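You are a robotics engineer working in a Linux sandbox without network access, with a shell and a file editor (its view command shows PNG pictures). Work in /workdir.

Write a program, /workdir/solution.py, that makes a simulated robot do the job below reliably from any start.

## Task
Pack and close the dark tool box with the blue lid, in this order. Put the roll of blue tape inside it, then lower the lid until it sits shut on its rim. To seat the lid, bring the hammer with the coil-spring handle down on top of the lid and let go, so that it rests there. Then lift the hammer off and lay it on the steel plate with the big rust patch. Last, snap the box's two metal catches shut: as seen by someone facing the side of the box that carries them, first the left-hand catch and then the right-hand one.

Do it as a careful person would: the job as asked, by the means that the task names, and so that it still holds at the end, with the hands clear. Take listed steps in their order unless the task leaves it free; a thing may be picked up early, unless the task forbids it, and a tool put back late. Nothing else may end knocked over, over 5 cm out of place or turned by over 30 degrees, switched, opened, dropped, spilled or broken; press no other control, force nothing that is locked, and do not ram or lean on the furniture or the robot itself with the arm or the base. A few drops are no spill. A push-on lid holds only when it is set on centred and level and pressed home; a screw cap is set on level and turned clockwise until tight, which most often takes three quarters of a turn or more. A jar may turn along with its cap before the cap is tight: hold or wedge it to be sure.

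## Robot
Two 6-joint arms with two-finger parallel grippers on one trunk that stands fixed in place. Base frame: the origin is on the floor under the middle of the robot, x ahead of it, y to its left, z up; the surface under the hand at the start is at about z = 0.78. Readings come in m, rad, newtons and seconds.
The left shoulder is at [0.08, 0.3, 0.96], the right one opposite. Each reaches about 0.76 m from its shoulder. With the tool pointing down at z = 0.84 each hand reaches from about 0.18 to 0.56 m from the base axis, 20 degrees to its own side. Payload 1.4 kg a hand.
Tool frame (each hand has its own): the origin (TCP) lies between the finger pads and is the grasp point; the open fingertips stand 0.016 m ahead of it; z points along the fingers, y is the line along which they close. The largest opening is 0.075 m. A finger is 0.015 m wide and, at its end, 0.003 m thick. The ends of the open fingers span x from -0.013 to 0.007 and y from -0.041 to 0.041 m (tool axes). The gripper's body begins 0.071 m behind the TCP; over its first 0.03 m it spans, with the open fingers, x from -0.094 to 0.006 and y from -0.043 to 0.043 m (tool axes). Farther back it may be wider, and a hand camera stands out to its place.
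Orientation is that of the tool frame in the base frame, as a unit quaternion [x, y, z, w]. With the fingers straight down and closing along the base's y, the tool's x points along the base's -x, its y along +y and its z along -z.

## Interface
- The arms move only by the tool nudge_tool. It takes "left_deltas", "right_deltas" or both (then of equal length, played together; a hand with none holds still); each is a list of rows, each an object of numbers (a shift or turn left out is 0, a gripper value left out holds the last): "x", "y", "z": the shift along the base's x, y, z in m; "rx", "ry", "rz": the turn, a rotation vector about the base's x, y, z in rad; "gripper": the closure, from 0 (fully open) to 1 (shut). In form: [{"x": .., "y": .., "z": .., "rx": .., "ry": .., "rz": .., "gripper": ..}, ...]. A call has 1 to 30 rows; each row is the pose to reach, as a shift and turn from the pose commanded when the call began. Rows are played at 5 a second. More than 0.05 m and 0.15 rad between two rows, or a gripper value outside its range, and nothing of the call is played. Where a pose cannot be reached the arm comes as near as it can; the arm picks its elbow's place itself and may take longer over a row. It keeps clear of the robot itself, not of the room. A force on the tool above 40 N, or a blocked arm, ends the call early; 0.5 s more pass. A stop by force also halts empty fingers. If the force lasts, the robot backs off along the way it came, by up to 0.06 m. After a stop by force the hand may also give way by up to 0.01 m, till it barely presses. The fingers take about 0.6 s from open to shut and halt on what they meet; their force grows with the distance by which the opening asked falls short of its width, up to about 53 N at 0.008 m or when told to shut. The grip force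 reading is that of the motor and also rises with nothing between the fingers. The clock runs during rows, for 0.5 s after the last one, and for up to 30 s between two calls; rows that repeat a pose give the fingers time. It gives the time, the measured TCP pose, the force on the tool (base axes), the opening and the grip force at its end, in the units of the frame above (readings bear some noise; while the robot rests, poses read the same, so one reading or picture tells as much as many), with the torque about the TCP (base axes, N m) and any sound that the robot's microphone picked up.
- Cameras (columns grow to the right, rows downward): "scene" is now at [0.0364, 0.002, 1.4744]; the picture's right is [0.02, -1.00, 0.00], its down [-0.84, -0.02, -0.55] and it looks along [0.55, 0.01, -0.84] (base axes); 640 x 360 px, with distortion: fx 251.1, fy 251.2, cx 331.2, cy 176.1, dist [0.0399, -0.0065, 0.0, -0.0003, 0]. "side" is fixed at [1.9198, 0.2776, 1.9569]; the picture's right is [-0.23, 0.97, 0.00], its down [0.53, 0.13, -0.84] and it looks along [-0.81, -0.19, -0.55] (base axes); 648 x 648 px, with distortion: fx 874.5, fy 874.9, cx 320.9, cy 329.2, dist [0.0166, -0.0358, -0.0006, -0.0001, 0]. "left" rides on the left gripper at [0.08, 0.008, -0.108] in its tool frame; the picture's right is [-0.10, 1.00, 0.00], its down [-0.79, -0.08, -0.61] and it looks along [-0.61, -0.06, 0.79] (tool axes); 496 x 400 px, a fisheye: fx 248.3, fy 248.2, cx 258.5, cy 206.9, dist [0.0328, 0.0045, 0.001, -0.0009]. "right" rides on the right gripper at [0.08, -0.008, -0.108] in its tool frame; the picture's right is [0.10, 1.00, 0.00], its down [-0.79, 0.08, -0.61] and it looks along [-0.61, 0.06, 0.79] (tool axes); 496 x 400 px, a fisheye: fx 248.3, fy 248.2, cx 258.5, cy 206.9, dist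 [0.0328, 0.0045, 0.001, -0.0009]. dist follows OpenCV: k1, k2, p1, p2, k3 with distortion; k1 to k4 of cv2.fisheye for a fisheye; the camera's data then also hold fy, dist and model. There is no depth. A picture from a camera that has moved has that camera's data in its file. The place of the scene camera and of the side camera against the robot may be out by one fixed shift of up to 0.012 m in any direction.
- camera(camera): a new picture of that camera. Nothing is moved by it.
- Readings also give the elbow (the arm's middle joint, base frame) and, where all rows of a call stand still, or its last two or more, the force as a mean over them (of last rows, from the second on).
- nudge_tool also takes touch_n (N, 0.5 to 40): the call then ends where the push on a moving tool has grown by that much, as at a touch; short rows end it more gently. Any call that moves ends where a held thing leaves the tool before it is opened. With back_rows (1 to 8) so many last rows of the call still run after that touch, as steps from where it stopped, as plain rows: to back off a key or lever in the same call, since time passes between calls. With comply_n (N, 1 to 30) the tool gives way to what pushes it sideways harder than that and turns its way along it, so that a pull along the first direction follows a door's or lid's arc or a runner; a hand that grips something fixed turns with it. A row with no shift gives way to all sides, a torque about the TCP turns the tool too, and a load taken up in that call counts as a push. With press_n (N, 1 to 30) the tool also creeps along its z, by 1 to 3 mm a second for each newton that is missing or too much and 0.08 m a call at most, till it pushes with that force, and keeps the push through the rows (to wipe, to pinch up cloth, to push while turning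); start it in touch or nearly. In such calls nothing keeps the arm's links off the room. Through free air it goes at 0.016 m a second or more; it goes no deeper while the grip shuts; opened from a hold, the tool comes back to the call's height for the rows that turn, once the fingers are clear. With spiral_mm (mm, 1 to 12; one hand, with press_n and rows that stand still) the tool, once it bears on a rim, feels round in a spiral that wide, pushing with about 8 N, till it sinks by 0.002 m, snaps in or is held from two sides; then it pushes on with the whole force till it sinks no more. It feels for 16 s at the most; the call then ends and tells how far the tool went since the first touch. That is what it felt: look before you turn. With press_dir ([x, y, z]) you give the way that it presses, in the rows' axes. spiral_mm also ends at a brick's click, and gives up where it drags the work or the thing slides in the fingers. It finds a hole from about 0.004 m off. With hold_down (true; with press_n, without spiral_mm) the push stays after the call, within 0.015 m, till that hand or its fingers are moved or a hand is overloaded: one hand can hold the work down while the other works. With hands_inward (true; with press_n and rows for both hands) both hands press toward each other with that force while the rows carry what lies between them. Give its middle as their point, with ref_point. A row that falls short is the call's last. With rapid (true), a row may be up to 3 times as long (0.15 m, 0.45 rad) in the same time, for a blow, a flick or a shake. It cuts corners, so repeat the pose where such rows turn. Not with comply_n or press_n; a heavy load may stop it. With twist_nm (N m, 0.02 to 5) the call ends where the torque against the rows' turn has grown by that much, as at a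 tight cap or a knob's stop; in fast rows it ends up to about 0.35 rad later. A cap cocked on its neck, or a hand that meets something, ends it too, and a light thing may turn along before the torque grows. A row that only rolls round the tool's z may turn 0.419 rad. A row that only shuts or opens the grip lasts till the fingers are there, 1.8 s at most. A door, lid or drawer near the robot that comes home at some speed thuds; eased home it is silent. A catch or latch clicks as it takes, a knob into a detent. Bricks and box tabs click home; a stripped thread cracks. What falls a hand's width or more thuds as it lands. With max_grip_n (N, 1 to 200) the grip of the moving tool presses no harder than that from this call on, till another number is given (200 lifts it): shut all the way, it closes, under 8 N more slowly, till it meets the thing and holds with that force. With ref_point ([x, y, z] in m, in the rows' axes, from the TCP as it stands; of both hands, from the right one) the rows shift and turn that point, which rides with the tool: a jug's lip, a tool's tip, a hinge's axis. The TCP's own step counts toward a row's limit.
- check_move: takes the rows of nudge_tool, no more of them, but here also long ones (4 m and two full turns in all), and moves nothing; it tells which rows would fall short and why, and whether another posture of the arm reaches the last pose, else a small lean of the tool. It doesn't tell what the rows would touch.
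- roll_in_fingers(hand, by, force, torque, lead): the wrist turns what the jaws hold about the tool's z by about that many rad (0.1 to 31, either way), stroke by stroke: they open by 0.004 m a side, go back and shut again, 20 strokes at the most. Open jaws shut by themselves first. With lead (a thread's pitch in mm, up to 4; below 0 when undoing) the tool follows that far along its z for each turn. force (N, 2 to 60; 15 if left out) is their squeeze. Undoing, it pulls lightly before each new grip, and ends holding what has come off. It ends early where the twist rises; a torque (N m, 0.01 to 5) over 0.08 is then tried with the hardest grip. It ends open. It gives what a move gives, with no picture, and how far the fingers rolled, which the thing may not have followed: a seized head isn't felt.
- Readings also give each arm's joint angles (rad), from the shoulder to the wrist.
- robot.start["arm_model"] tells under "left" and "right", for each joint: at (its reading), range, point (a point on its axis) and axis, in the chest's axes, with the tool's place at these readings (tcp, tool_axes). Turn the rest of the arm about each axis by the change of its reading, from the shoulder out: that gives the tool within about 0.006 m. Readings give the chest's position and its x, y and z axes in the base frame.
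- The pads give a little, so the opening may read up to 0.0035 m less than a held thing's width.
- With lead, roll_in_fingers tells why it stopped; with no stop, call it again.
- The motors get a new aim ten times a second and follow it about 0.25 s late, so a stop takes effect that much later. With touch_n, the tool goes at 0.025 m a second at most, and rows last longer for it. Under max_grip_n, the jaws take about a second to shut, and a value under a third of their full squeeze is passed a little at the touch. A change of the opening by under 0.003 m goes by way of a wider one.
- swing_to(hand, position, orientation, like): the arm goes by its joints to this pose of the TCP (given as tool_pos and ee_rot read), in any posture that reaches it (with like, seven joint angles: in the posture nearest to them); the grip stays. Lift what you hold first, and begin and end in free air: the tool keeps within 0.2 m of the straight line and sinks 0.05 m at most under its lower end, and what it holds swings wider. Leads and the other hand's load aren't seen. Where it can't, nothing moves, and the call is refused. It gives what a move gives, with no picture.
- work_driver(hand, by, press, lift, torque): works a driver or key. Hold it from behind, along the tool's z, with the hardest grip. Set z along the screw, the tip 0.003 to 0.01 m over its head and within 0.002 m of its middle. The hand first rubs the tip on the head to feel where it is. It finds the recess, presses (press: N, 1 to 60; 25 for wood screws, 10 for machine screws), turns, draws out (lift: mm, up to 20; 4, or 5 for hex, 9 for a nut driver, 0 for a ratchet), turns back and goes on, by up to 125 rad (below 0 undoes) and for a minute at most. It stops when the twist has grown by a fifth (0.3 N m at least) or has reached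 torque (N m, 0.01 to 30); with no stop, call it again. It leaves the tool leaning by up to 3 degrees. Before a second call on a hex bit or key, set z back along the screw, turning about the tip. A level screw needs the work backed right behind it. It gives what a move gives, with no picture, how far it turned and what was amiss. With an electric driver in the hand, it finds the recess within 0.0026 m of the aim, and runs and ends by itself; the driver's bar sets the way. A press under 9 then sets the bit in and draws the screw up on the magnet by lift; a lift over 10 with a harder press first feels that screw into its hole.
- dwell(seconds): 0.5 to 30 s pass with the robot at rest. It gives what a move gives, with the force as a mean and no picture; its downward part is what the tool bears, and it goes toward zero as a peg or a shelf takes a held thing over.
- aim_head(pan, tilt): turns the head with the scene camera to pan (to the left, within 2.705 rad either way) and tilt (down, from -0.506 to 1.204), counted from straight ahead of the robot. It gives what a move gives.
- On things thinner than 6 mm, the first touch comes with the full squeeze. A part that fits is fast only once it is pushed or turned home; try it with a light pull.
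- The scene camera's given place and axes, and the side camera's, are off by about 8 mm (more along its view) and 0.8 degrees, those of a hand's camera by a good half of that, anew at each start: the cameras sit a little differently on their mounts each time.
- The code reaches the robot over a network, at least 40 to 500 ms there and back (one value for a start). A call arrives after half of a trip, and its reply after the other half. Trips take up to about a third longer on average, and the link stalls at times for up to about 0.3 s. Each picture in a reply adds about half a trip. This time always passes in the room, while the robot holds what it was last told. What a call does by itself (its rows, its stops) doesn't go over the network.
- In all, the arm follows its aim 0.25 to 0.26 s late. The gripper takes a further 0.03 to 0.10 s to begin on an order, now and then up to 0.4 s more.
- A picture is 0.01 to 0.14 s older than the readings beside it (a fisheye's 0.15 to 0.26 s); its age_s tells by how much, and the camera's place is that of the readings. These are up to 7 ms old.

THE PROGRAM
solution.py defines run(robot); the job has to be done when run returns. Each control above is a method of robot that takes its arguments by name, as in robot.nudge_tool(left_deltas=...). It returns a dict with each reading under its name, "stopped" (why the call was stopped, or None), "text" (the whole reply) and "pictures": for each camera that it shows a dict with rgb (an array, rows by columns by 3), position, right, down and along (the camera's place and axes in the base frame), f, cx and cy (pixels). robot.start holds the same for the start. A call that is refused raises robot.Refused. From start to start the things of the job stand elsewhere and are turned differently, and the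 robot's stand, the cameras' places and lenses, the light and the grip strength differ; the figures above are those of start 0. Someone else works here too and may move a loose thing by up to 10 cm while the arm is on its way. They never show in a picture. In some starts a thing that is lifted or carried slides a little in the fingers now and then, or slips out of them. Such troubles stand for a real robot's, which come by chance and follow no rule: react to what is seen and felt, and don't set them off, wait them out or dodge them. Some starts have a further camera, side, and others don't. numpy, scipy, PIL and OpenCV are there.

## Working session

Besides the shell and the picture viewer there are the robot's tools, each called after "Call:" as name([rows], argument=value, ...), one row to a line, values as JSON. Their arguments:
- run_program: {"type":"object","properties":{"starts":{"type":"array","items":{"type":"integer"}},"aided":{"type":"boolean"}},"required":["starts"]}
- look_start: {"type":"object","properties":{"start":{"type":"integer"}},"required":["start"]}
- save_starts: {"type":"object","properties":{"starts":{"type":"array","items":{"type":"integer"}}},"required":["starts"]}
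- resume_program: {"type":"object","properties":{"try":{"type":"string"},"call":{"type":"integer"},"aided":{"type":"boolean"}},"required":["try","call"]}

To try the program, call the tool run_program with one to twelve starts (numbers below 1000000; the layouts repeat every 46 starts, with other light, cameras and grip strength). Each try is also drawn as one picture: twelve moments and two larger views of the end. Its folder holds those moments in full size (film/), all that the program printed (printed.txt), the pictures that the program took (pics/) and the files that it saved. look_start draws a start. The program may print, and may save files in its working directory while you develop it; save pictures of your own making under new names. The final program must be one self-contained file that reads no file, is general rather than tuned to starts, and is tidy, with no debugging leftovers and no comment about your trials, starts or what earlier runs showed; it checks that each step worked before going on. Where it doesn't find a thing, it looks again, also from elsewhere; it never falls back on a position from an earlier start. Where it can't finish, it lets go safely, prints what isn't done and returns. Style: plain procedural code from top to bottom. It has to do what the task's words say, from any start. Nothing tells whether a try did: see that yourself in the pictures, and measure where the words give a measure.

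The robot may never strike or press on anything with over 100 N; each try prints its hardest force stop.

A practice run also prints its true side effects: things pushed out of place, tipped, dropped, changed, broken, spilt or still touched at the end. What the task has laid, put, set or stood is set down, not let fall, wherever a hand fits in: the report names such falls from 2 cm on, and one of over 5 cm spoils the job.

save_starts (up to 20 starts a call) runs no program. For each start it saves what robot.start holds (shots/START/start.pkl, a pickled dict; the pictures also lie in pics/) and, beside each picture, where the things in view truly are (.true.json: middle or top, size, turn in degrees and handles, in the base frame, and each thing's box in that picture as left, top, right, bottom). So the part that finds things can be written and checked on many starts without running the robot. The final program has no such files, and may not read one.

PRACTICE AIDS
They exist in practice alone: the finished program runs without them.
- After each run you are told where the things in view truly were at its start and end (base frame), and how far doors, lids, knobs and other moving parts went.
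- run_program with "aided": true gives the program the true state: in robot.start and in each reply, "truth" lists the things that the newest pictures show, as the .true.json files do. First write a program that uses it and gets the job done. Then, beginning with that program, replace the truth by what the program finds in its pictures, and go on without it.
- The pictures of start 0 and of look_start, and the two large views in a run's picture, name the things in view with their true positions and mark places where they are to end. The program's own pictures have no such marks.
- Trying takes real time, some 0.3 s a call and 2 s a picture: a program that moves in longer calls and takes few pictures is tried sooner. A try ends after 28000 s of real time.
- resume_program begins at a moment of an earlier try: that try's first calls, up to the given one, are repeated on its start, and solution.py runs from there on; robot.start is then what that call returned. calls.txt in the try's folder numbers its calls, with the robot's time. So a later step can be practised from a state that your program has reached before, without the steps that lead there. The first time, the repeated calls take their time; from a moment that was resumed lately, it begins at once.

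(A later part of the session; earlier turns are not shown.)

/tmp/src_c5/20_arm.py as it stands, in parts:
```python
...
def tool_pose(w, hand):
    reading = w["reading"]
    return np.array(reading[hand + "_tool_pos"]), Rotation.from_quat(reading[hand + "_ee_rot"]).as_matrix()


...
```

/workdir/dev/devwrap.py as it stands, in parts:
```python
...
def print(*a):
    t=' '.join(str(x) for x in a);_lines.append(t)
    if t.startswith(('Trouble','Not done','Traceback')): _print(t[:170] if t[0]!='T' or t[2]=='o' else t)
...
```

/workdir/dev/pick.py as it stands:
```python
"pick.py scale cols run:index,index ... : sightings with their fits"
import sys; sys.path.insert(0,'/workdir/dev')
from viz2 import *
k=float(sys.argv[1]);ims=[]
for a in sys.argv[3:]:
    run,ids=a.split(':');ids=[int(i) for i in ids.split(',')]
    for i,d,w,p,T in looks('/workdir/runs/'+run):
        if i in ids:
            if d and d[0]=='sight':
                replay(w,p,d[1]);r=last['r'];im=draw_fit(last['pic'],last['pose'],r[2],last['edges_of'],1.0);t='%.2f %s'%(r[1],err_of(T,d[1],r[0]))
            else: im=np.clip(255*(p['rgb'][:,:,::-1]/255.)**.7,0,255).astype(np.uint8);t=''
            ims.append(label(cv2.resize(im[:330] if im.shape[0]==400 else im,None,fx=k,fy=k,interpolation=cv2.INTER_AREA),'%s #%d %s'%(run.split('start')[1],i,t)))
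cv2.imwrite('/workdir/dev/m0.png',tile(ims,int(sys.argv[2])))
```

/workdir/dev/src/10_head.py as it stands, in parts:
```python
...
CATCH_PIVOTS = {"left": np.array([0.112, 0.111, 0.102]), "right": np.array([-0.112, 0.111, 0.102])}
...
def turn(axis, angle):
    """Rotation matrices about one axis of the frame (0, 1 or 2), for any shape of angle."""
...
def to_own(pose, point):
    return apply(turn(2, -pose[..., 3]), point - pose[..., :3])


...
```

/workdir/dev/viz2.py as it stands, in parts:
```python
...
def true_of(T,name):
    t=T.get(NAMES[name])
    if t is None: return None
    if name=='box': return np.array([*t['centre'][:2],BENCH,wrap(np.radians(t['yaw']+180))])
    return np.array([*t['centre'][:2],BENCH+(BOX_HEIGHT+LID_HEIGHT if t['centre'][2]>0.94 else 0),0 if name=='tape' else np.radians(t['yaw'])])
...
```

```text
truly, at the end (base frame, m): masking tape middle [0.577, -0.089, 0.796], turned 104.0 degrees; tool box middle [0.564, -0.07, 0.841], turned -180.0 degrees; tool box lid middle [0.564, -0.068, 0.947], turned to -0.0 degrees (shut 0.0, open 105.0); chipping hammer middle [0.41, -0.318, 0.8], turned -175.0 degrees; rusty base plate middle [0.396, -0.319, 0.784], turned -179.0 degrees; left tool box catch middle [0.676, 0.044, 0.901], turned to 0.0 degrees (shut 0.0, open 90.0); right tool box catch middle [0.452, 0.044, 0.901], turned to 0.0 degrees (shut 0.0, open 90.0); socket switch middle [0.374, 0.695, 0.834], turned to 10.0 degrees (shut -10.0, open 10.0); vice jaw middle [0.298, -0.81, 0.85], slid to -0.0 (shut 0.0, open 0.08); vice screw bar middle [0.223, -0.81, 0.826], turned to -0.0 degrees (shut 0.0, open 200.0); small bolt middle [0.474, 0.55, 0.784], turned 90.0 degrees; small bolt middle [0.514, 0.55, 0.784], turned 90.0 degrees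; fine grinding disc middle [0.598, 0.47, 0.789], turned 120.0 degrees
truly, parts that move: tool box lid turns from 0 (shut) to 105 (open) degrees: 105 at the start, -0 to 105 on the way, -0 at the end; left tool box catch turns from 0 (shut) to 90 (open) degrees: 90 at the start, -0 to 90 on the way, 0 at the end; right tool box catch turns from 0 (shut) to 90 (open) degrees: 90 at the start, -0 to 90 on the way, 0 at the end; socket switch turns from -10 (shut) to 10 (open) degrees: 10 at the start, 10 to 10 on the way, 10 at the end; vice jaw slides from 0 (shut) to 80 (open) mm: -0 at the start, -0 to -0 on the way, -0 at the end; vice screw bar turns from 0 (shut) to 200 (open) degrees: -0 at the start, -0 to -0 on the way, -0 at the end; spindle lock button slides from 0 (shut) to 4 (open) mm: -0 at the start, -0 to -0 on the way, -0 at the end

start 13: the program ran to its end; ended at 326 s after 151 calls; force stops 0; side effects: none; picture: runs/014_start13/film.png
truly, at the start (base frame, m): masking tape middle [0.29, 0.12, 0.792], turned -122.0 degrees; tool box middle [0.612, -0.087, 0.841], turned 178.0 degrees; tool box lid middle [0.605, -0.261, 0.998], turned to 105.0 degrees (shut 0.0, open 105.0); chipping hammer middle [0.495, 0.222, 0.794], turned 107.0 degrees; rusty base plate middle [0.366, -0.44, 0.784], turned -48.0 degrees; left tool box catch middle [0.729, 0.038, 0.879], turned to 90.0 degrees (shut 0.0, open 90.0); right tool box catch middle [0.506, 0.047, 0.879], turned to 90.0 degrees (shut 0.0, open 90.0); fine grinding disc middle [0.498, 0.47, 0.789], turned 120.0 degrees; tube offcut middle [0.51, -0.57, 0.792], turned 110.0 degrees; small bolt middle [0.414, 0.55, 0.784], turned 90.0 degrees; small bolt middle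 [0.374, 0.55, 0.784], turned 90.0 degrees; tube offcut middle [0.595, -0.55, 0.792], turned -170.0 degrees; tube offcut middle [0.55, -0.635, 0.792], turned 150.0 degrees; wire brush middle [0.65, 0.5, 0.8], turned 90.0 degrees; fibre sanding disc middle [0.518, 0.631, 0.782], turned 120.0 degrees; fibre sanding disc middle [0.509, 0.641, 0.784], turned 160.0 degrees
truly, at the end (base frame, m): masking tape middle [0.601, -0.076, 0.796], turned 166.0 degrees; tool box middle [0.61, -0.089, 0.841], turned 178.0 degrees; tool box lid middle [0.61, -0.087, 0.947], turned to -0.0 degrees (shut 0.0, open 105.0); chipping hammer middle [0.362, -0.442, 0.8], turned 116.0 degrees; rusty base plate middle [0.366, -0.44, 0.784], turned -48.0 degrees; left tool box catch middle [0.725, 0.022, 0.901], turned to 0.0 degrees (shut 0.0, open 90.0); right tool box catch middle [0.501, 0.029, 0.901], turned to 0.0 degrees (shut 0.0, open 90.0); small bolt middle [0.374, 0.55, 0.784], turned 90.0 degrees; small bolt middle [0.414, 0.55, 0.784], turned 90.0 degrees; vice jaw middle [0.198, -0.81, 0.85], slid to -0.0 (shut 0.0, open 0.08); vice screw bar middle [0.123, -0.81, 0.826], turned to -0.0 degrees (shut 0.0, open 200.0); fine grinding disc middle [0.498, 0.47, 0.789], turned 120.0 degrees; tube offcut middle [0.51, -0.57, 0.792], turned 110.0 degrees; fibre sanding disc middle [0.509, 0.641, 0.784], turned 160.0 degrees; fibre sanding disc middle [0.518, 0.631, 0.782], turned 120.0 degrees; tube offcut middle [0.55, -0.635, 0.792], turned 150.0 degrees
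truly, parts that move: tool box lid turns from 0 (shut) to 105 (open) degrees: 105 at the start, -0 to 105 on the way, -0 at the end; left tool box catch turns from 0 (shut) to 90 (open) degrees: 90 at the start, -0 to 90 on the way, 0 at the end; right tool box catch turns from 0 (shut) to 90 (open) degrees: 90 at the start, -0 to 90 on the way, 0 at the end; vice jaw slides from 0 (shut) to 80 (open) mm: -0 at the start, -0 to -0 on the way, -0 at the end; vice screw bar turns from 0 (shut) to 200 (open) degrees: -0 at the start, -0 to -0 on the way, -0 at the end; socket switch turns from -10 (shut) to 10 (open) degrees: 10 at the start, 10 to 10 on the way, 10 at the end; spindle lock button slides from 0 (shut) to 4 (open) mm: -0 at the start, -0 to -0 on the way, -0 at the end

start 14: the program ran to its end; ended at 386 s after 144 calls; force stops 0; side effects: none; picture: runs/014_start14/film.png
truly, at the start (base frame, m): masking tape middle [0.313, 0.109, 0.792], turned 90.0 degrees; tool box middle [0.52, -0.061, 0.841], turned 180.0 degrees; tool box lid middle [0.52, -0.236, 0.998], turned to 105.0 degrees (shut 0.0, open 105.0); chipping hammer middle [0.47, 0.235, 0.794], turned -180.0 degrees; rusty base plate middle [0.428, -0.294, 0.784], turned 116.0 degrees; left tool box catch middle [0.632, 0.069, 0.879], turned to 90.0 degrees (shut 0.0, open 90.0); right tool box catch middle [0.408, 0.069, 0.879], turned to 90.0 degrees (shut 0.0, open 90.0); fine grinding disc middle [0.498, 0.42, 0.789], turned 120.0 degrees; small bolt middle [0.414, 0.5, 0.784], turned 90.0 degrees; small bolt middle [0.374, 0.5, 0.784], turned 90.0 degrees; tube offcut middle [0.51, -0.62, 0.792], turned 110.0 degrees; wire brush middle [0.65, 0.45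, 0.8], turned 90.0 degrees; fibre sanding disc middle [0.518, 0.581, 0.782], turned 120.0 degrees; fibre sanding disc middle [0.509, 0.591, 0.784], turned 160.0 degrees; tube offcut middle [0.55, -0.685, 0.792], turned 150.0 degrees; socket switch middle [0.274, 0.645, 0.834], turned to 10.0 degrees (shut -10.0, open 10.0)
truly, at the end (base frame, m): masking tape middle [0.518, -0.08, 0.796], turned 30.0 degrees; tool box middle [0.521, -0.06, 0.841], turned -180.0 degrees; tool box lid middle [0.521, -0.058, 0.947], turned to -0.0 degrees (shut 0.0, open 105.0); chipping hammer middle [0.44, -0.296, 0.8], turned 171.0 degrees; rusty base plate middle [0.428, -0.294, 0.784], turned 116.0 degrees; left tool box catch middle [0.633, 0.054, 0.901], turned to 0.0 degrees (shut 0.0, open 90.0); right tool box catch middle [0.409, 0.054, 0.901], turned to 0.1 degrees (shut 0.0, open 90.0); socket switch middle [0.274, 0.645, 0.834], turned to 10.0 degrees (shut -10.0, open 10.0); grinder plug middle [0.275, 0.73, 0.842], turned 90.0 degrees; small bolt middle [0.374, 0.5, 0.784], turned 90.0 degrees; small bolt middle [0.414, 0.5, 0.784], turned 90.0 degrees; vice jaw middle [0.198, -0.86, 0.85], slid to -0.0 (shut 0.0, open 0.08); fine grinding disc middle [0.498, 0.42, 0.789], turned 120.0 degrees; fibre sanding disc middle [0.509, 0.591, 0.784], turned 160.0 degrees; fibre sanding disc middle [0.518, 0.581, 0.782], turned 120.0 degrees; tube offcut middle [0.51, -0.62, 0.792], turned 110.0 degrees
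truly, parts that move: tool box lid turns from 0 (shut) to 105 (open) degrees: 105 at the start, -0 to 105 on the way, -0 at the end; left tool box catch turns from 0 (shut) to 90 (open) degrees: 90 at the start, -0 to 90 on the way, 0 at the end; right tool box catch turns from 0 (shut) to 90 (open) degrees: 90 at the start, 0.1 to 90 on the way, 0.1 at the end; socket switch turns from -10 (shut) to 10 (open) degrees: 10 at the start, 10 to 10 on the way, 10 at the end; vice jaw slides from 0 (shut) to 80 (open) mm: -0 at the start, -0 to -0 on the way, -0 at the end; spindle lock button slides from 0 (shut) to 4 (open) mm: -0 at the start, -0 to -0 on the way, -0 at the end; grinder switch slides from 0 (shut) to 10 (open) mm: -0 at the start, -0 to -0 on the way, -0 at the end; vice screw bar turns from 0 (shut) to 200 (open) degrees: -0 at the start, -0 to -0 on the way, -0 at the end

start 15: the program ran to its end; ended at 374 s after 161 calls; force stops 0; side effects: none; picture: runs/014_start15/film.png
truly, at the start (base frame, m): masking tape middle [0.373, 0.142, 0.792], turned 168.0 degrees; tool box middle [0.581, -0.05, 0.841], turned -178.0 degrees; tool box lid middle [0.588, -0.224, 0.998], turned to 105.0 degrees (shut 0.0, open 105.0); chipping hammer middle [0.449, 0.32, 0.794], turned -167.0 degrees; rusty base plate middle [0.398, -0.406, 0.784], turned 102.0 degrees; left tool box catch middle [0.688, 0.084, 0.879], turned to 90.0 degrees (shut 0.0, open 90.0); right tool box catch middle [0.464, 0.075, 0.879], turned to 90.0 degrees (shut 0.0, open 90.0); tube offcut middle [0.51, -0.52, 0.792], turned 110.0 degrees; tube offcut middle [0.595, -0.5, 0.792], turned -170.0 degrees; tube offcut middle [0.55, -0.585, 0.792],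 turned 150.0 degrees; fine grinding disc middle [0.498, 0.52, 0.789], turned 120.0 degrees; small bolt middle [0.374, 0.6, 0.784], turned 90.0 degrees; small bolt middle [0.414, 0.6, 0.784], turned 90.0 degrees; offcut tin middle [0.55, -0.72, 0.835], turned 90.0 degrees; wire brush middle [0.65, 0.55, 0.8], turned 90.0 degrees; vice jaw middle [0.198, -0.76, 0.85], slid to -0.0 (shut 0.0, open 0.08)
truly, at the end (base frame, m): masking tape middle [0.585, -0.061, 0.796], turned 163.0 degrees; tool box middle [0.581, -0.05, 0.841], turned -178.0 degrees; tool box lid middle [0.581, -0.048, 0.947], turned to -0.0 degrees (shut 0.0, open 105.0); chipping hammer middle [0.392, -0.418, 0.8], turned 95.0 degrees; rusty base plate middle [0.398, -0.406, 0.784], turned 102.0 degrees; left tool box catch middle [0.689, 0.069, 0.901], turned to 0.0 degrees (shut 0.0, open 90.0); right tool box catch middle [0.465, 0.059, 0.901], turned to 0.0 degrees (shut 0.0, open 90.0); vice jaw middle [0.198, -0.76, 0.85], slid to -0.0 (shut 0.0, open 0.08); small bolt middle [0.374, 0.6, 0.784], turned 90.0 degrees; vice screw bar middle [0.123, -0.76, 0.826], turned to -0.0 degrees (shut 0.0, open 200.0); small bolt middle [0.414, 0.6, 0.784], turned 90.0 degrees; tube offcut middle [0.51, -0.52, 0.792], turned 110.0 degrees; fine grinding disc middle [0.498, 0.52, 0.789], turned 120.0 degrees; tube offcut middle [0.55, -0.585, 0.792], turned 150.0 degrees; fibre sanding disc middle [0.509, 0.691, 0.784], turned 160.0 degrees; fibre sanding disc middle [0.518, 0.681, 0.782], turned 120.0 degrees
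truly, parts that move: tool box lid turns from 0 (shut) to 105 (open) degrees: 105 at the start, -0 to 105 on the way, -0 at the end; left tool box catch turns from 0 (shut) to 90 (open) degrees: 90 at the start, -0 to 90 on the way, 0 at the end; right tool box catch turns from 0 (shut) to 90 (open) degrees: 90 at the start, -0 to 90 on the way, 0 at the end; vice jaw slides from 0 (shut) to 80 (open) mm: -0 at the start, -0 to -0 on the way, -0 at the end; vice screw bar turns from 0 (shut) to 200 (open) degrees: -0 at the start, -0 to -0 on the way, -0 at the end; socket switch turns from -10 (shut) to 10 (open) degrees: 10 at the start, 10 to 10 on the way, 10 at the end; spindle lock button slides from 0 (shut) to 4 (open) mm: -0 at the start, -0 to -0 on the way, -0 at the end; grinder switch slides from 0 (shut) to 10 (open) mm: -0 at the start, -0 to -0 on the way, -0 at the end
Trouble, trying to put the tape in the box: the tape isn't where it was

start 17: the program ran to its end; ended at 333 s after 147 calls; force stops 0; side effects: none; picture: runs/014_start17/film.png
truly, at the start (base frame, m): masking tape middle [0.313, 0.03, 0.792], turned 90.0 degrees; tool box middle [0.534, -0.19, 0.841], turned 170.0 degrees; tool box lid middle [0.503, -0.362, 0.998], turned to 105.0 degrees (shut 0.0, open 105.0); chipping hammer middle [0.405, 0.224, 0.794], turned -177.0 degrees; rusty base plate middle [0.367, -0.52, 0.784], turned 114.0 degrees; left tool box catch middle [0.667, -0.082, 0.879], turned to 90.0 degrees (shut 0.0, open 90.0); right tool box catch middle [0.447, -0.043, 0.879], turned to 90.0 degrees (shut 0.0, open 90.0); fine grinding disc middle [0.498, 0.47, 0.789], turned 120.0 degrees; small bolt middle [0.414, 0.55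, 0.784], turned 90.0 degrees; small bolt middle [0.374, 0.55, 0.784], turned 90.0 degrees; wire brush middle [0.65, 0.5, 0.8], turned 90.0 degrees; fibre sanding disc middle [0.518, 0.631, 0.782], turned 120.0 degrees; fibre sanding disc middle [0.509, 0.641, 0.784], turned 160.0 degrees; tube offcut middle [0.595, -0.55, 0.792], turned -170.0 degrees; tube offcut middle [0.51, -0.57, 0.792], turned 110.0 degrees; flat file middle [0.73, 0.508, 0.789], turned 90.0 degrees
truly, at the end (base frame, m): masking tape middle [0.493, -0.2, 0.796], turned -10.0 degrees; tool box middle [0.535, -0.19, 0.841], turned 170.0 degrees; tool box lid middle [0.536, -0.188, 0.947], turned to -0.0 degrees (shut 0.0, open 105.0); chipping hammer middle [0.374, -0.548, 0.8], turned 121.0 degrees; rusty base plate middle [0.367, -0.52, 0.784], turned 114.0 degrees; left tool box catch middle [0.665, -0.097, 0.901], turned to 0.0 degrees (shut 0.0, open 90.0); right tool box catch middle [0.444, -0.059, 0.901], turned to 0.0 degrees (shut 0.0, open 90.0); small bolt middle [0.374, 0.55, 0.784], turned 90.0 degrees; small bolt middle [0.414, 0.55, 0.784], turned 90.0 degrees; vice jaw middle [0.198, -0.81, 0.85], slid to -0.0 (shut 0.0, open 0.08); vice screw bar middle [0.123, -0.81, 0.826], turned to -0.0 degrees (shut 0.0, open 200.0); fine grinding disc middle [0.498, 0.47, 0.789], turned 120.0 degrees; tube offcut middle [0.51, -0.57, 0.792], turned 110.0 degrees; fibre sanding disc middle [0.509, 0.641, 0.784], turned 160.0 degrees; fibre sanding disc middle [0.518, 0.631, 0.782], turned 120.0 degrees; tube offcut middle [0.55, -0.635, 0.792], turned 150.0 degrees
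truly, parts that move: tool box lid turns from 0 (shut) to 105 (open) degrees: 105 at the start, -0 to 105 on the way, -0 at the end; left tool box catch turns from 0 (shut) to 90 (open) degrees: 90 at the start, -0 to 90 on the way, 0 at the end; right tool box catch turns from 0 (shut) to 90 (open) degrees: 90 at the start, -0 to 90 on the way, 0 at the end; vice jaw slides from 0 (shut) to 80 (open) mm: -0 at the start, -0 to -0 on the way, -0 at the end; vice screw bar turns from 0 (shut) to 200 (open) degrees: -0 at the start, -0 to -0 on the way, -0 at the end; socket switch turns from -10 (shut) to 10 (open) degrees: 10 at the start, 10 to 10 on the way, 10 at the end; spindle lock button slides from 0 (shut) to 4 (open) mm: -0 at the start, -0 to -0 on the way, -0 at the end

start 21: the program ran to its end; ended at 363 s after 161 calls; force stops 0; side effects: none; picture: runs/014_start21/film.png
truly, at the start (base frame, m): masking tape middle [0.363, 0.029, 0.792], turned 90.0 degrees; tool box middle [0.505, -0.204, 0.841], turned -172.0 degrees; tool box lid middle [0.528, -0.377, 0.998], turned to 105.0 degrees (shut 0.0, open 105.0); chipping hammer middle [0.606, 0.101, 0.794], turned -164.0 degrees; rusty base plate middle [0.439, -0.448, 0.784], turned 99.0 degrees; left tool box catch middle [0.599, -0.061, 0.879], turned to 90.0 degrees (shut 0.0, open 90.0); right tool box catch middle [0.377, -0.09, 0.879], turned to 90.0 degrees (shut 0.0, open 90.0); fine grinding disc middle [0.548, 0.47, 0.789], turned 120.0 degrees; small bolt middle [0.424, 0.55, 0.784], turned 90.0 degrees; small bolt middle [0.464, 0.55, 0.784], turned 90.0 degrees; fibre sanding disc middle [0.568, 0.631, 0.782], turned 120.0 degrees; wire brush middle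 [0.7, 0.5, 0.8], turned 90.0 degrees; fibre sanding disc middle [0.559, 0.641, 0.784], turned 160.0 degrees; tube offcut middle [0.56, -0.57, 0.792], turned 110.0 degrees; tube offcut middle [0.645, -0.55, 0.792], turned -170.0 degrees; fibre sanding disc middle [0.588, 0.684, 0.781], turned 90.0 degrees
truly, at the end (base frame, m): masking tape middle [0.423, -0.215, 0.796], turned -64.0 degrees; tool box middle [0.505, -0.21, 0.841], turned -171.0 degrees; tool box lid middle [0.505, -0.208, 0.947], turned to -0.0 degrees (shut 0.0, open 105.0); chipping hammer middle [0.46, -0.465, 0.8], turned 163.0 degrees; rusty base plate middle [0.439, -0.448, 0.784], turned 99.0 degrees; left tool box catch middle [0.599, -0.08, 0.901], turned to 0.0 degrees (shut 0.0, open 90.0); right tool box catch middle [0.378, -0.113, 0.901], turned to 0.0 degrees (shut 0.0, open 90.0); small bolt middle [0.424, 0.55, 0.784], turned 90.0 degrees; small bolt middle [0.464, 0.55, 0.784], turned 90.0 degrees; vice jaw middle [0.248, -0.81, 0.85], slid to -0.0 (shut 0.0, open 0.08); vice screw bar middle [0.173, -0.81, 0.826], turned to -0.0 degrees (shut 0.0, open 200.0); fine grinding disc middle [0.548, 0.47, 0.789], turned 120.0 degrees; tube offcut middle [0.56, -0.57, 0.792], turned 110.0 degrees; fibre sanding disc middle [0.559, 0.641, 0.784], turned 160.0 degrees; fibre sanding disc middle [0.568, 0.631, 0.782], turned 120.0 degrees
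truly, parts that move: tool box lid turns from 0 (shut) to 105 (open) degrees: 105 at the start, -0 to 105 on the way, -0 at the end; left tool box catch turns from 0 (shut) to 90 (open) degrees: 90 at the start, -0 to 90 on the way, 0 at the end; right tool box catch turns from 0 (shut) to 90 (open) degrees: 90 at the start, -0 to 90 on the way, 0 at the end; vice jaw slides from 0 (shut) to 80 (open) mm: -0 at the start, -0 to -0 on the way, -0 at the end; vice screw bar turns from 0 (shut) to 200 (open) degrees: -0 at the start, -0 to -0 on the way, -0 at the end; socket switch turns from -10 (shut) to 10 (open) degrees: 10 at the start, 10 to 10 on the way, 10 at the end; spindle lock button slides from 0 (shut) to 4 (open) mm: -0 at the start, -0 to -0 on the way, -0 at the end; grinder switch slides from 0 (shut) to 10 (open) mm: -0 at the start, -0 to -0 on the way, -0 at the end

start 22: the program ran to its end; ended at 358 s after 148 calls; force stops 0; side effects: none; picture: runs/014_start22/film.png
truly, at the start (base frame, m): masking tape middle [0.263, 0.118, 0.792], turned 90.0 degrees; tool box middle [0.47, -0.051, 0.841], turned -180.0 degrees; tool box lid middle [0.47, -0.226, 0.998], turned to 105.0 degrees (shut 0.0, open 105.0); chipping hammer middle [0.42, 0.245, 0.794], turned -180.0 degrees; rusty base plate middle [0.468, -0.455, 0.784], turned 161.0 degrees; left tool box catch middle [0.582, 0.079, 0.879], turned to 90.0 degrees (shut 0.0, open 90.0); right tool box catch middle [0.358, 0.079, 0.879], turned to 90.0 degrees (shut 0.0, open 90.0); fine grinding disc middle [0.448, 0.42, 0.789], turned 120.0 degrees; small bolt middle [0.364, 0.5, 0.784], turned 90.0 degrees; small bolt middle [0.324, 0.5, 0.784], turned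 90.0 degrees; tube offcut middle [0.46, -0.62, 0.792], turned 110.0 degrees; tube offcut middle [0.545, -0.6, 0.792], turned -170.0 degrees; wire brush middle [0.6, 0.45, 0.8], turned 90.0 degrees; fibre sanding disc middle [0.468, 0.581, 0.782], turned 120.0 degrees; fibre sanding disc middle [0.459, 0.591, 0.784], turned 160.0 degrees; tube offcut middle [0.5, -0.685, 0.792], turned 150.0 degrees
truly, at the end (base frame, m): masking tape middle [0.472, -0.075, 0.796], turned 150.0 degrees; tool box middle [0.471, -0.05, 0.841], turned -180.0 degrees; tool box lid middle [0.471, -0.048, 0.947], turned to -0.0 degrees (shut 0.0, open 105.0); chipping hammer middle [0.497, -0.47, 0.801], turned 163.0 degrees; rusty base plate middle [0.468, -0.455, 0.784], turned 161.0 degrees; left tool box catch middle [0.583, 0.064, 0.901], turned to 0.0 degrees (shut 0.0, open 90.0); right tool box catch middle [0.359, 0.063, 0.901], turned to 0.1 degrees (shut 0.0, open 90.0); socket switch middle [0.224, 0.645, 0.834], turned to 10.0 degrees (shut -10.0, open 10.0); small bolt middle [0.324, 0.5, 0.784], turned 90.0 degrees; grinder plug middle [0.225, 0.73, 0.842], turned 90.0 degrees; small bolt middle [0.364, 0.5, 0.784], turned 90.0 degrees; fine grinding disc middle [0.448, 0.42, 0.789], turned 120.0 degrees; fibre sanding disc middle [0.459, 0.591, 0.784], turned 160.0 degrees; fibre sanding disc middle [0.468, 0.581, 0.782], turned 120.0 degrees; tube offcut middle [0.46, -0.62, 0.792], turned 110.0 degrees; fibre sanding disc middle [0.488, 0.634, 0.781], turned 90.0 degrees
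truly, parts that move: tool box lid turns from 0 (shut) to 105 (open) degrees: 105 at the start, -0 to 105 on the way, -0 at the end; left tool box catch turns from 0 (shut) to 90 (open) degrees: 90 at the start, -0 to 90 on the way, 0 at the end; right tool box catch turns from 0 (shut) to 90 (open) degrees: 90 at the start, 0.1 to 90 on the way, 0.1 at the end; socket switch turns from -10 (shut) to 10 (open) degrees: 10 at the start, 10 to 10 on the way, 10 at the end; vice jaw slides from 0 (shut) to 80 (open) mm: -0 at the start, -0 to -0 on the way, -0 at the end; vice screw bar turns from 0 (shut) to 200 (open) degrees: -0 at the start, -0 to -0 on the way, -0 at the end; spindle lock button slides from 0 (shut) to 4 (open) mm: -0 at the start, -0 to -0 on the way, -0 at the end

start 23: the program ran to its end; ended at 354 s after 145 calls; force stops 0; side effects: none; picture: runs/014_start23/film.png
truly, at the start (base frame, m): masking tape middle [0.313, 0.165, 0.792], turned 90.0 degrees; tool box middle [0.52, -0.004, 0.841], turned -180.0 degrees; tool box lid middle [0.52, -0.179, 0.998], turned to 105.0 degrees (shut 0.0, open 105.0); chipping hammer middle [0.47, 0.292, 0.794], turned -180.0 degrees; rusty base plate middle [0.353, -0.251, 0.784], turned 44.0 degrees; left tool box catch middle [0.632, 0.126, 0.879], turned to 90.0 degrees (shut 0.0, open 90.0); right tool box catch middle [0.408, 0.126, 0.879], turned to 90.0 degrees (shut 0.0, open 90.0); fine grinding disc middle [0.498, 0.47, 0.789], turned 120.0 degrees; small bolt middle [0.414, 0.55, 0.784], turned 90.0 degrees; small bolt middle [0.374, 0.55, 0.784], turned 90.0 degrees; tube offcut middle [0.51, -0.57, 0.792], turned 110.0 degrees; tube offcut middle [0.595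, -0.55, 0.792], turned -170.0 degrees; wire brush middle [0.65, 0.5, 0.8], turned 90.0 degrees; fibre sanding disc middle [0.518, 0.631, 0.782], turned 120.0 degrees; fibre sanding disc middle [0.509, 0.641, 0.784], turned 160.0 degrees; tube offcut middle [0.55, -0.635, 0.792], turned 150.0 degrees
truly, at the end (base frame, m): masking tape middle [0.527, 0.02, 0.796], turned -157.0 degrees; tool box middle [0.521, -0.003, 0.841], turned -180.0 degrees; tool box lid middle [0.521, -0.001, 0.947], turned to -0.0 degrees (shut 0.0, open 105.0); chipping hammer middle [0.378, -0.24, 0.801], turned -150.0 degrees; rusty base plate middle [0.353, -0.251, 0.784], turned 44.0 degrees; left tool box catch middle [0.633, 0.111, 0.901], turned to 0.0 degrees (shut 0.0, open 90.0); right tool box catch middle [0.409, 0.111, 0.901], turned to 0.0 degrees (shut 0.0, open 90.0); socket switch middle [0.274, 0.695, 0.834], turned to 10.0 degrees (shut -10.0, open 10.0); small bolt middle [0.374, 0.55, 0.784], turned 90.0 degrees; small bolt middle [0.414, 0.55, 0.784], turned 90.0 degrees; vice jaw middle [0.198, -0.81, 0.85], slid to -0.0 (shut 0.0, open 0.08); vice screw bar middle [0.123, -0.81, 0.826], turned to -0.0 degrees (shut 0.0, open 200.0); fine grinding disc middle [0.498, 0.47, 0.789], turned 120.0 degrees; tube offcut middle [0.51, -0.57, 0.792], turned 110.0 degrees; fibre sanding disc middle [0.509, 0.641, 0.784], turned 160.0 degrees; fibre sanding disc middle [0.518, 0.631, 0.782], turned 120.0 degrees
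truly, parts that move: tool box lid turns from 0 (shut) to 105 (open) degrees: 105 at the start, -0 to 105 on the way, -0 at the end; left tool box catch turns from 0 (shut) to 90 (open) degrees: 90 at the start, -0 to 90 on the way, 0 at the end; right tool box catch turns from 0 (shut) to 90 (open) degrees: 90 at the start, -0 to 90 on the way, 0 at the end; socket switch turns from -10 (shut) to 10 (open) degrees: 10 at the start, 10 to 10 on the way, 10 at the end; vice jaw slides from 0 (shut) to 80 (open) mm: -0 at the start, -0 to -0 on the way, -0 at the end; vice screw bar turns from 0 (shut) to 200 (open) degrees: -0 at the start, -0 to -0 on the way, -0 at the end; spindle lock button slides from 0 (shut) to 4 (open) mm: -0 at the start, -0 to -0 on the way, -0 at the end; grinder switch slides from 0 (shut) to 10 (open) mm: -0 at the start, -0 to -0 on the way, -0 at the end

start 24: the program ran to its end; ended at 373 s after 150 calls; force stops 0; side effects: none; picture: runs/014_start24/film.png
truly, at the start (base frame, m): masking tape middle [0.278, 0.07, 0.792], turned -121.0 degrees; tool box middle [0.533, -0.156, 0.841], turned 179.0 degrees; tool box lid middle [0.529, -0.331, 0.998], turned to 105.0 degrees (shut 0.0, open 105.0); chipping hammer middle [0.53, 0.226, 0.794], turned -180.0 degrees; rusty base plate middle [0.387, -0.394, 0.784], turned 39.0 degrees; left tool box catch middle [0.648, -0.029, 0.879], turned to 90.0 degrees (shut 0.0, open 90.0); right tool box catch middle [0.424, -0.024, 0.879], turned to 90.0 degrees (shut 0.0, open 90.0); fine grinding disc middle [0.498, 0.47, 0.789], turned 120.0 degrees; small bolt middle [0.414, 0.55, 0.784], turned 90.0 degrees; small bolt middle [0.374, 0.55, 0.784],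 turned 90.0 degrees; wire brush middle [0.65, 0.5, 0.8], turned 90.0 degrees; fibre sanding disc middle [0.518, 0.631, 0.782], turned 120.0 degrees; fibre sanding disc middle [0.509, 0.641, 0.784], turned 160.0 degrees; tube offcut middle [0.595, -0.55, 0.792], turned -170.0 degrees; tube offcut middle [0.51, -0.57, 0.792], turned 110.0 degrees; flat file middle [0.73, 0.508, 0.789], turned 90.0 degrees
truly, at the end (base frame, m): masking tape middle [0.486, -0.145, 0.796], turned -176.0 degrees; tool box middle [0.533, -0.156, 0.841], turned 179.0 degrees; tool box lid middle [0.533, -0.154, 0.947], turned to -0.0 degrees (shut 0.0, open 105.0); chipping hammer middle [0.408, -0.391, 0.8], turned -157.0 degrees; rusty base plate middle [0.387, -0.394, 0.784], turned 39.0 degrees; left tool box catch middle [0.648, -0.045, 0.901], turned to 0.0 degrees (shut 0.0, open 90.0); right tool box catch middle [0.424, -0.04, 0.901], turned to 0.0 degrees (shut 0.0, open 90.0); small bolt middle [0.374, 0.55, 0.784], turned 90.0 degrees; small bolt middle [0.414, 0.55, 0.784], turned 90.0 degrees; vice jaw middle [0.198, -0.81, 0.85], slid to -0.0 (shut 0.0, open 0.08); vice screw bar middle [0.123, -0.81, 0.826], turned to -0.0 degrees (shut 0.0, open 200.0); fine grinding disc middle [0.498, 0.47, 0.789], turned 120.0 degrees; tube offcut middle [0.51, -0.57, 0.792], turned 110.0 degrees; fibre sanding disc middle [0.509, 0.641, 0.784], turned 160.0 degrees; fibre sanding disc middle [0.518, 0.631, 0.782], turned 120.0 degrees; tube offcut middle [0.55, -0.635, 0.792], turned 150.0 degrees
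truly, parts that move: tool box lid turns from 0 (shut) to 105 (open) degrees: 105 at the start, -0 to 105 on the way, -0 at the end; left tool box catch turns from 0 (shut) to 90 (open) degrees: 90 at the start, -0 to 90 on the way, 0 at the end; right tool box catch turns from 0 (shut) to 90 (open) degrees: 90 at the start, -0 to 90 on the way, 0 at the end; vice jaw slides from 0 (shut) to 80 (open) mm: -0 at the start, -0 to -0 on the way, -0 at the end; vice screw bar turns from 0 (shut) to 200 (open) degrees: -0 at the start, -0 to -0 on the way, -0 at the end; socket switch turns from -10 (shut) to 10 (open) degrees: 10 at the start, 10 to 10 on the way, 10 at the end; spindle lock button slides from 0 (shut) to 4 (open) mm: -0 at the start, -0 to -0 on the way, -0 at the end; grinder switch slides from 0 (shut) to 10 (open) mm: -0 at the start, -0 to -0 on the way, -0 at the end
```

```bash
cd /workdir; sed -n '/Done: shut the lid/,$p' runs/014_start121/dev.txt | grep -v "touch\|shut left\|shut right" | cut -c1-170; grep -B3 -A3 Trouble runs/014_start18/dev.txt runs/014_start15/dev.txt | cut -c1-150; cat dev/moves.py | head -20
```

```text
Done: shut the lid
   #53 t122 find_box [0.94] err [5 2 0 0] lid 0.00
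   #54 t122 find hammer [1.0, 0.59] err [-7  2  0 -4] 
   plan_seating 11s 1.77 left hold [ 0.029 -0.002  0.018] [ 0.462  0.238 -0.854] place [-0.141  0.037  0.177  5.182]
   plan_seating 3s 1.70 right hold [ 0.048 -0.003  0.018] [-0.616  0.404 -0.676] place [-0.141  0.037  0.177  5.183]
   plan_seating 3s 1.09 right hold [0.037 0.004 0.019] [ 0.023 -0.481 -0.876] place [-0.028 -0.055  0.177  2.955]
   plan_seating 3s 1.47 right hold [0.036 0.004 0.019] [ 0.245 -0.513 -0.823] place [-0.038 -0.056  0.177  2.893]
   plan_seating 3s 0.77 right hold [0.045 0.003 0.018] [-0.598 -0.355 -0.718] place [-0.026 -0.062  0.177  3.141]
   plan_relay 21s 0.77 left hold [0.035 0.    0.017] [ 0.107 -0.012 -0.994] place [-0.378  0.005  0.     4.784]
   #57 t160 sight left hammer [0.93] err [-16  -7  -4  -1] 
   #59 t163 sight left hammer 0.008 [0.88] err [-13  -8  -4   0] 
   #70 t185 sight left box 0.01 [0.98] err [-4  4 -8  1] lid 0.00
   #80 t206 find_box [0.94] err [5 2 0 0] lid 0.00
   #81 t206 find hammer [1.0, 0.59, 1.0] err [-4  4 -8 -3] 
   plan_seating 10s 1.28 right hold [0.048 0.001 0.017] [-0.617 -0.159 -0.771] place [-0.026 -0.062  0.177  3.138]
   #84 t236 sight right hammer [0.76] err [-1 16  9  0] 
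   #86 t238 sight right hammer 0.008 [0.65] err [-4 19  4  2] 
   #96 t258 sight right box 0.01 [0.59] err [-4 10 12  0] lid 0.00
   #106 t277 find_box [0.94] err [5 2 0 0] lid 0.00
   #107 t277 find hammer [0.63, 0.9, 0.87] err [-14   6  12   3] 
Done: rest the hammer on the lid
   #108 t277 find_box [0.94] err [5 1 0 0] lid 0.00
   #109 t277 find hammer [0.63, 0.89, 0.86] err [-16   5  12  -1] 
   #110 t277 find plate [0.94] err [-8  6  0 -2] 
   plan_laying 2s 0.61 right hold [0.042 0.003 0.019] [-0.293 -0.411 -0.863] place [-0.025 -0.001  0.008  0.027]
   #113 t304 sight right hammer [0.93, 0.97] err [14 13 20  4] 
   #114  row 3 (row 3: joint 6 at its end (1 is at the shoulder); short by 0.011 m and 0.035 rad)
   #115  row 1 (row 1: joint 6 at its end (1 is at the shoulder); short by 0.004 m and 0.017 rad)
   #116  row 2 (row 2: joint 6 at its end (1 is at the shoulder); short by 0.01 m and 0.035 rad)
   #117 t309 sight right hammer 0.008 [0.97] err [18 15 17  4] 
   #118  row 2 (row 2: joint 6 at its end (1 is at the shoulder); short by 0.014 m and 0.035 rad)
   #119  row 2 (row 2: joint 6 at its end (1 is at the shoulder); short by 0.012 m and 0.035 rad)
   #120  row 2 (row 2: joint 6 at its end (1 is at the shoulder); short by 0.009 m and 0.035 rad)
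   #126  row 3 (row 3: joint 6 at its end (1 is at the shoulder); short by 0.015 m and 0.017 rad)
   #127  row 3 (row 3: joint 6 at its end (1 is at the shoulder); short by 0.007 m and 0.017 rad)
   #128  row 2 (row 2: joint 6 at its end (1 is at the shoulder); short by 0.008 m and 0.017 rad)
   #130 t330 sight right plate 0.01 [0.95] err [-4  5 11  2] 
   #141 t351 find_box [0.94] err [6 2 0 0] lid 0.00
   #142 t351 find hammer [1.0, 0.6, 1.0] err [-10   4  19   2] 
   #143 t351 find plate [0.88, 0.86] err [-9  8  0 -2] 
Done: lay the hammer on the plate
   #144 t351 find_box [0.93] err [5 2 0 0] lid 0.00
   plan_catch 0s 3.72 [-0.012 -0.314  0.167  0.521]
   #147 t368 sight left box [0.7] err [13 -2 11 -1] lid 0.00
   #159 t387 push calls 15 heard  end True stroke y 0.104
   #161 t391 find_box [0.94] err [3 2 0 0] lid 0.00
   plan_catch 0s 0.65 [-0.009 -0.727  0.123  1.462]
   #164 t402 sight left box [0.88] err [  6  -3 -16  -2] lid 0.00
   #181 t430 push calls 20 heard  end True stroke y 0.139
Trouble, trying to snap the left catch: the left catch hasn't taken
   #183 t436 find_box [0.92] err [4 2 0 0] lid 0.00
   plan_catch 0s 0.61 [-0.007 -0.727  0.125  1.46 ]
   #186 t444 sight left box [0.7] err [  8  -3 -16  -2] lid 0.00
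   #204  thud
   #206 t478 push calls 23 heard thud end True stroke y 0.133
Trouble, trying to snap the left catch: the left catch hasn't taken
   #208 t484 find_box [0.9] err [2 4 0 0] lid 0.00
   plan_catch 0s 0.60 [-0.006 -0.728  0.127  1.459]
   #211 t494 sight left box [0.69] err [  7  -3 -16  -1] lid 0.00
   #230  thud
   #232 t528 push calls 24 heard thudthud end True stroke y 0.127
Trouble, trying to snap the left catch: the left catch hasn't taken
   #234 t535 find_box [0.9] err [ 1  5  0 -1] lid 0.00
   plan_catch 0s 0.55 [-0.004 -0.728  0.123  1.462]
   #237 t545 sight left box [0.69] err [  6  -2 -16  -2] lid 0.00
   #254  click
   #257 t578 push calls 23 heard thudthudclick end False stroke y 0.121
Done: snap the left catch
   #258 t578 find_box [0.91] err [ 2 -2  0  0] lid 0.00
   plan_catch 0s 0.13 [-0.    -1.105  0.35  -1.571]
   #261 t588 sight left box [0.67] err [ 4  4  5 -1] lid 0.00
   #274  click
   #275 t610 push calls 17 heard click end False stroke y 0.139
Done: snap the right catch
Done: draw the hands clear
runs/014_start18/dev.txt-   plan_tape 4s 0.28 right hold [-0.044  0.017  0.017] [-0.044 -0.11  -0.993] place [-0.101 -0.008  0.004 -1.5  ]
runs/014_start18/dev.txt-   #12 t39 sight right tape [1.0, 1.0] err [-11  10   5   0] 
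runs/014_start18/dev.txt-   #14 t42 sight right tape 0.008 [0.11] FAILED 
runs/014_start18/dev.txt:Trouble, trying to put the tape in the box: the tape isn't where it was
runs/014_start18/dev.txt-   #18 t53 find_box [0.9] err [  7 -17   0  -1] lid 1.83
runs/014_start18/dev.txt-   #19 t53 find tape [0.99, 0.19, 0.21] err [ 17 -13   0   0] 
runs/014_start18/dev.txt-   plan_tape 4s 0.30 right hold [0.013 0.045 0.017] [ 0.204 -0.059 -0.977] place [-0.12   0.002  0.004  3.793]
--
runs/014_start15/dev.txt-   plan_tape 4s 0.41 right hold [-0.046  0.008  0.017] [ 0.082  0.462 -0.883] place [-0.017 -0.022  0.004 -0.808]
runs/014_start15/dev.txt-   #12 t33 sight right tape [1.0] err [-6 -1  8  0] 
runs/014_start15/dev.txt-   #14 t35 sight right tape 0.008 [0.09, 0.08, 0.09] FAILED 
runs/014_start15/dev.txt:Trouble, trying to put the tape in the box: the tape isn't where it was
runs/014_start15/dev.txt-   #18 t48 find_box [0.93] err [ 3  2  0 -1] lid 1.83
runs/014_start15/dev.txt-   #19 t48 find tape [0.83, 0.3, 0.19] err [ 1 11  0  0] 
runs/014_start15/dev.txt-   plan_tape 4s 0.62 right hold [-0.033  0.034  0.017] [ 0.391  0.38  -0.838] place [-0.015 -0.016  0.004 -0.155]
"moves.py rundirs: calls in which things moved without being held"
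import sys,pickle,numpy as np
for path in sys.argv[1:]:
    log=pickle.load(open(path+'/log.pkl','rb'));P={};out=[]
    for i,(n,k,r) in enumerate(log):
        for t in r.get('truth',[]):
            nm=t['name']
            if nm not in('tool box','rusty base plate','masking tape','chipping hammer'): continue
            c=np.array(t['centre'])
            if nm in P:
                d=c-P[nm][0];held=nm in('masking tape','chipping hammer') and 'left_width' in r and any(0.003<r[h+'_width']<0.03 and np.linalg.norm(np.array(r[h+'_tool_pos'])-c)<0.12 for h in('left','right'))
                if np.linalg.norm(d)>0.004 and not held and not P[nm][2]: out.append('#%d(%s,%d rows,since #%d) %s %s'%(i,'L' if 'left_deltas' in k else 'R' if 'right_deltas' in k else n,len(k.get('left_deltas',k.get('right_deltas',[]))),P[nm][1],nm.split()[-1],(d*1000).astype(int).tolist()))
            else: held=False
            P[nm]=(c,i,held)
    print(path.split('/')[-1],'; '.join(out[:8]))
```

View /workdir/runs/014_start121/film.png

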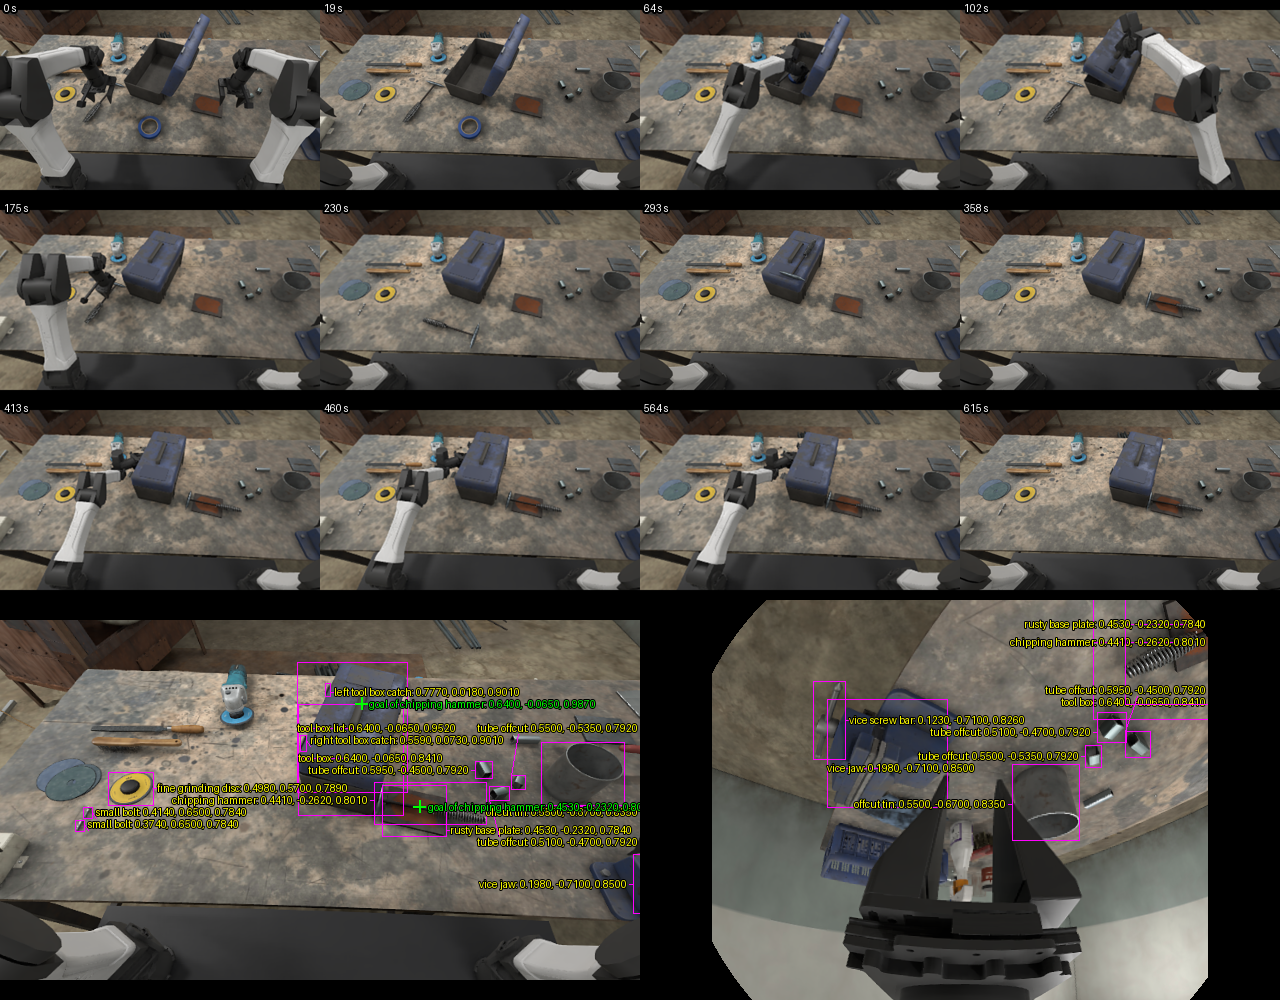

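```bash
cd /workdir; cat dev/t_strokes.py; python3 dev/t_strokes.py runs/014_start121 | cut -c1-420; python3 dev/pick.py 1.0 3 014_start121:164,186,261
```

```text
import sys; sys.path.insert(0,'/workdir/dev')
from viz2 import *
for path in sys.argv[1:]:
    log=pickle.load(open(path+'/log.pkl','rb'))
    L=[(i,d,w,p,T) for i,d,w,p,T in looks(path) if d and d[0]=='sight' and d[1]=='box' and p['name']=='left' and w['plate'] is not None]
    for a,d,w,p,T in L[:4]:
        box=replay(w,p,'box');side=w['open catches'][0];o=[]
        if box is None: continue
        for i in range(a+1,len(log)):
            nm,k,r=log[i]
            if 'left_deltas' not in k or len(k['left_deltas'])>14: break
            tcp,R=tool_pose({'reading':r},'left');t=to_own(box,tcp+R@[-0.003,0,0.016])-CATCH_PIVOTS[side];t[1]-=0.01*abs(R[:,0]@turn(2,box[3])[:,1])
            if t[1]<0.04 or 'click' in r.get('heard',''): o.append('%d,%d'%(t[1]*1000,t[2]*1000)+('!' if 'click' in r.get('heard','') else '')+('X' if r['stopped'] else ''))
            if 'click' in r.get('heard',''): break
        print(path.split('start')[1],side[0],' '.join(o))
121 l 38,-45 30,-48 20,-42 7,-39 0,-42 -9,-42 -13,-44 -23,-43 -42,-43 -61,-43 -9,-28 3,-40
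121 l 35,-27 27,-57 28,-21 28,-18 27,-3 26,2 26,13 23,28 22,35 21,36 4,37 34,18
121 l 37,-29 28,-31 22,-46 21,-21 20,0 18,-10 20,0 23,-6 20,4 18,11 16,23 15,26 7,27 -3,28 23,65
121 l 38,-28 32,-29 23,-25 16,-48 16,-8 15,-32 16,-14 16,-8 16,-11 16,-7 16,12 15,14 13,20 1,24 -5,25 -14,25 14,55
```

View /workdir/dev/m0.png

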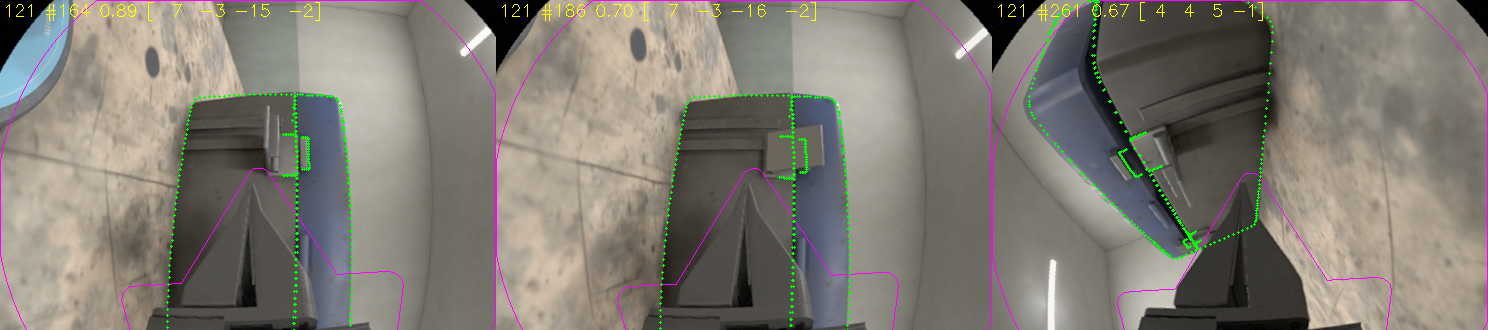

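```bash
cd /workdir; cat > dev/t_flap.py <<'E'
"t_flap.py run from to: fingertip corner (true box frame, from the pivot), force, flap and lid angles"
import sys; sys.path.insert(0,'/workdir/dev')
from viz2 import *
log=pickle.load(open('/workdir/runs/'+sys.argv[1]+'/log.pkl','rb'));a,b=int(sys.argv[2]),int(sys.argv[3]);side=sys.argv[4] if len(sys.argv)>4 else 'left';T={}
for i,(n,k,r) in enumerate(log):
    for t in r.get('truth',[]): T[t['name']]=t
    if a<=i<=b and 'left_deltas' in k:
        box=true_of(T,'box');tcp,R=tool_pose({'reading':r},'left');t=to_own(box,tcp+R@[-0.003,0,0.016])-CATCH_PIVOTS[side];t[1]-=0.01*abs(R[:,0]@turn(2,box[3])[:,1])
        d=k['left_deltas'][-1];c=T[side+' tool box catch'];l=T['tool box lid']
        print(i,'d',np.round([d.get(x,0)*1000 for x in 'xyz']).astype(int),'tip',np.round(t*1000).astype(int),'F',r['left_contact_force'],'flap',[v for x,v in c.items() if x in('angle','turned_to','at','q','value')] or c,'box',np.round(box[:2]*1000),'%.1f'%np.degrees(box[3]),'lid',l['centre'][2],r.get('heard',''))
E
python3 dev/t_flap.py 014_start121 165 166 | cut -c1-500
```

```text
165 d [ 11  -8 -23] tip [-41  68 -44] F [-6.9, 0.5, 2.7] flap {'name': 'left tool box catch', 'centre': [0.792, 0.129, 0.879], 'handles': [[0.797, 0.154, 0.877]], 'moves': 'turns', 'axis': [-0.98, 0.21, 0.0], 'pivot': [0.788, 0.111, 0.882], 'now': 90.0, 'shut_open': [0.0, 90.0]} box [655.  27.] -12.0 lid 0.947 
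166 d [  5 -13  -2] tip [-35  54 -45] F [-5.5, 1.0, 2.1] flap {'name': 'left tool box catch', 'centre': [0.792, 0.129, 0.879], 'handles': [[0.797, 0.154, 0.877]], 'moves': 'turns', 'axis': [-0.98, 0.21, 0.0], 'pivot': [0.788, 0.111, 0.882], 'now': 90.0, 'shut_open': [0.0, 90.0]} box [655.  27.] -12.0 lid 0.947 
```

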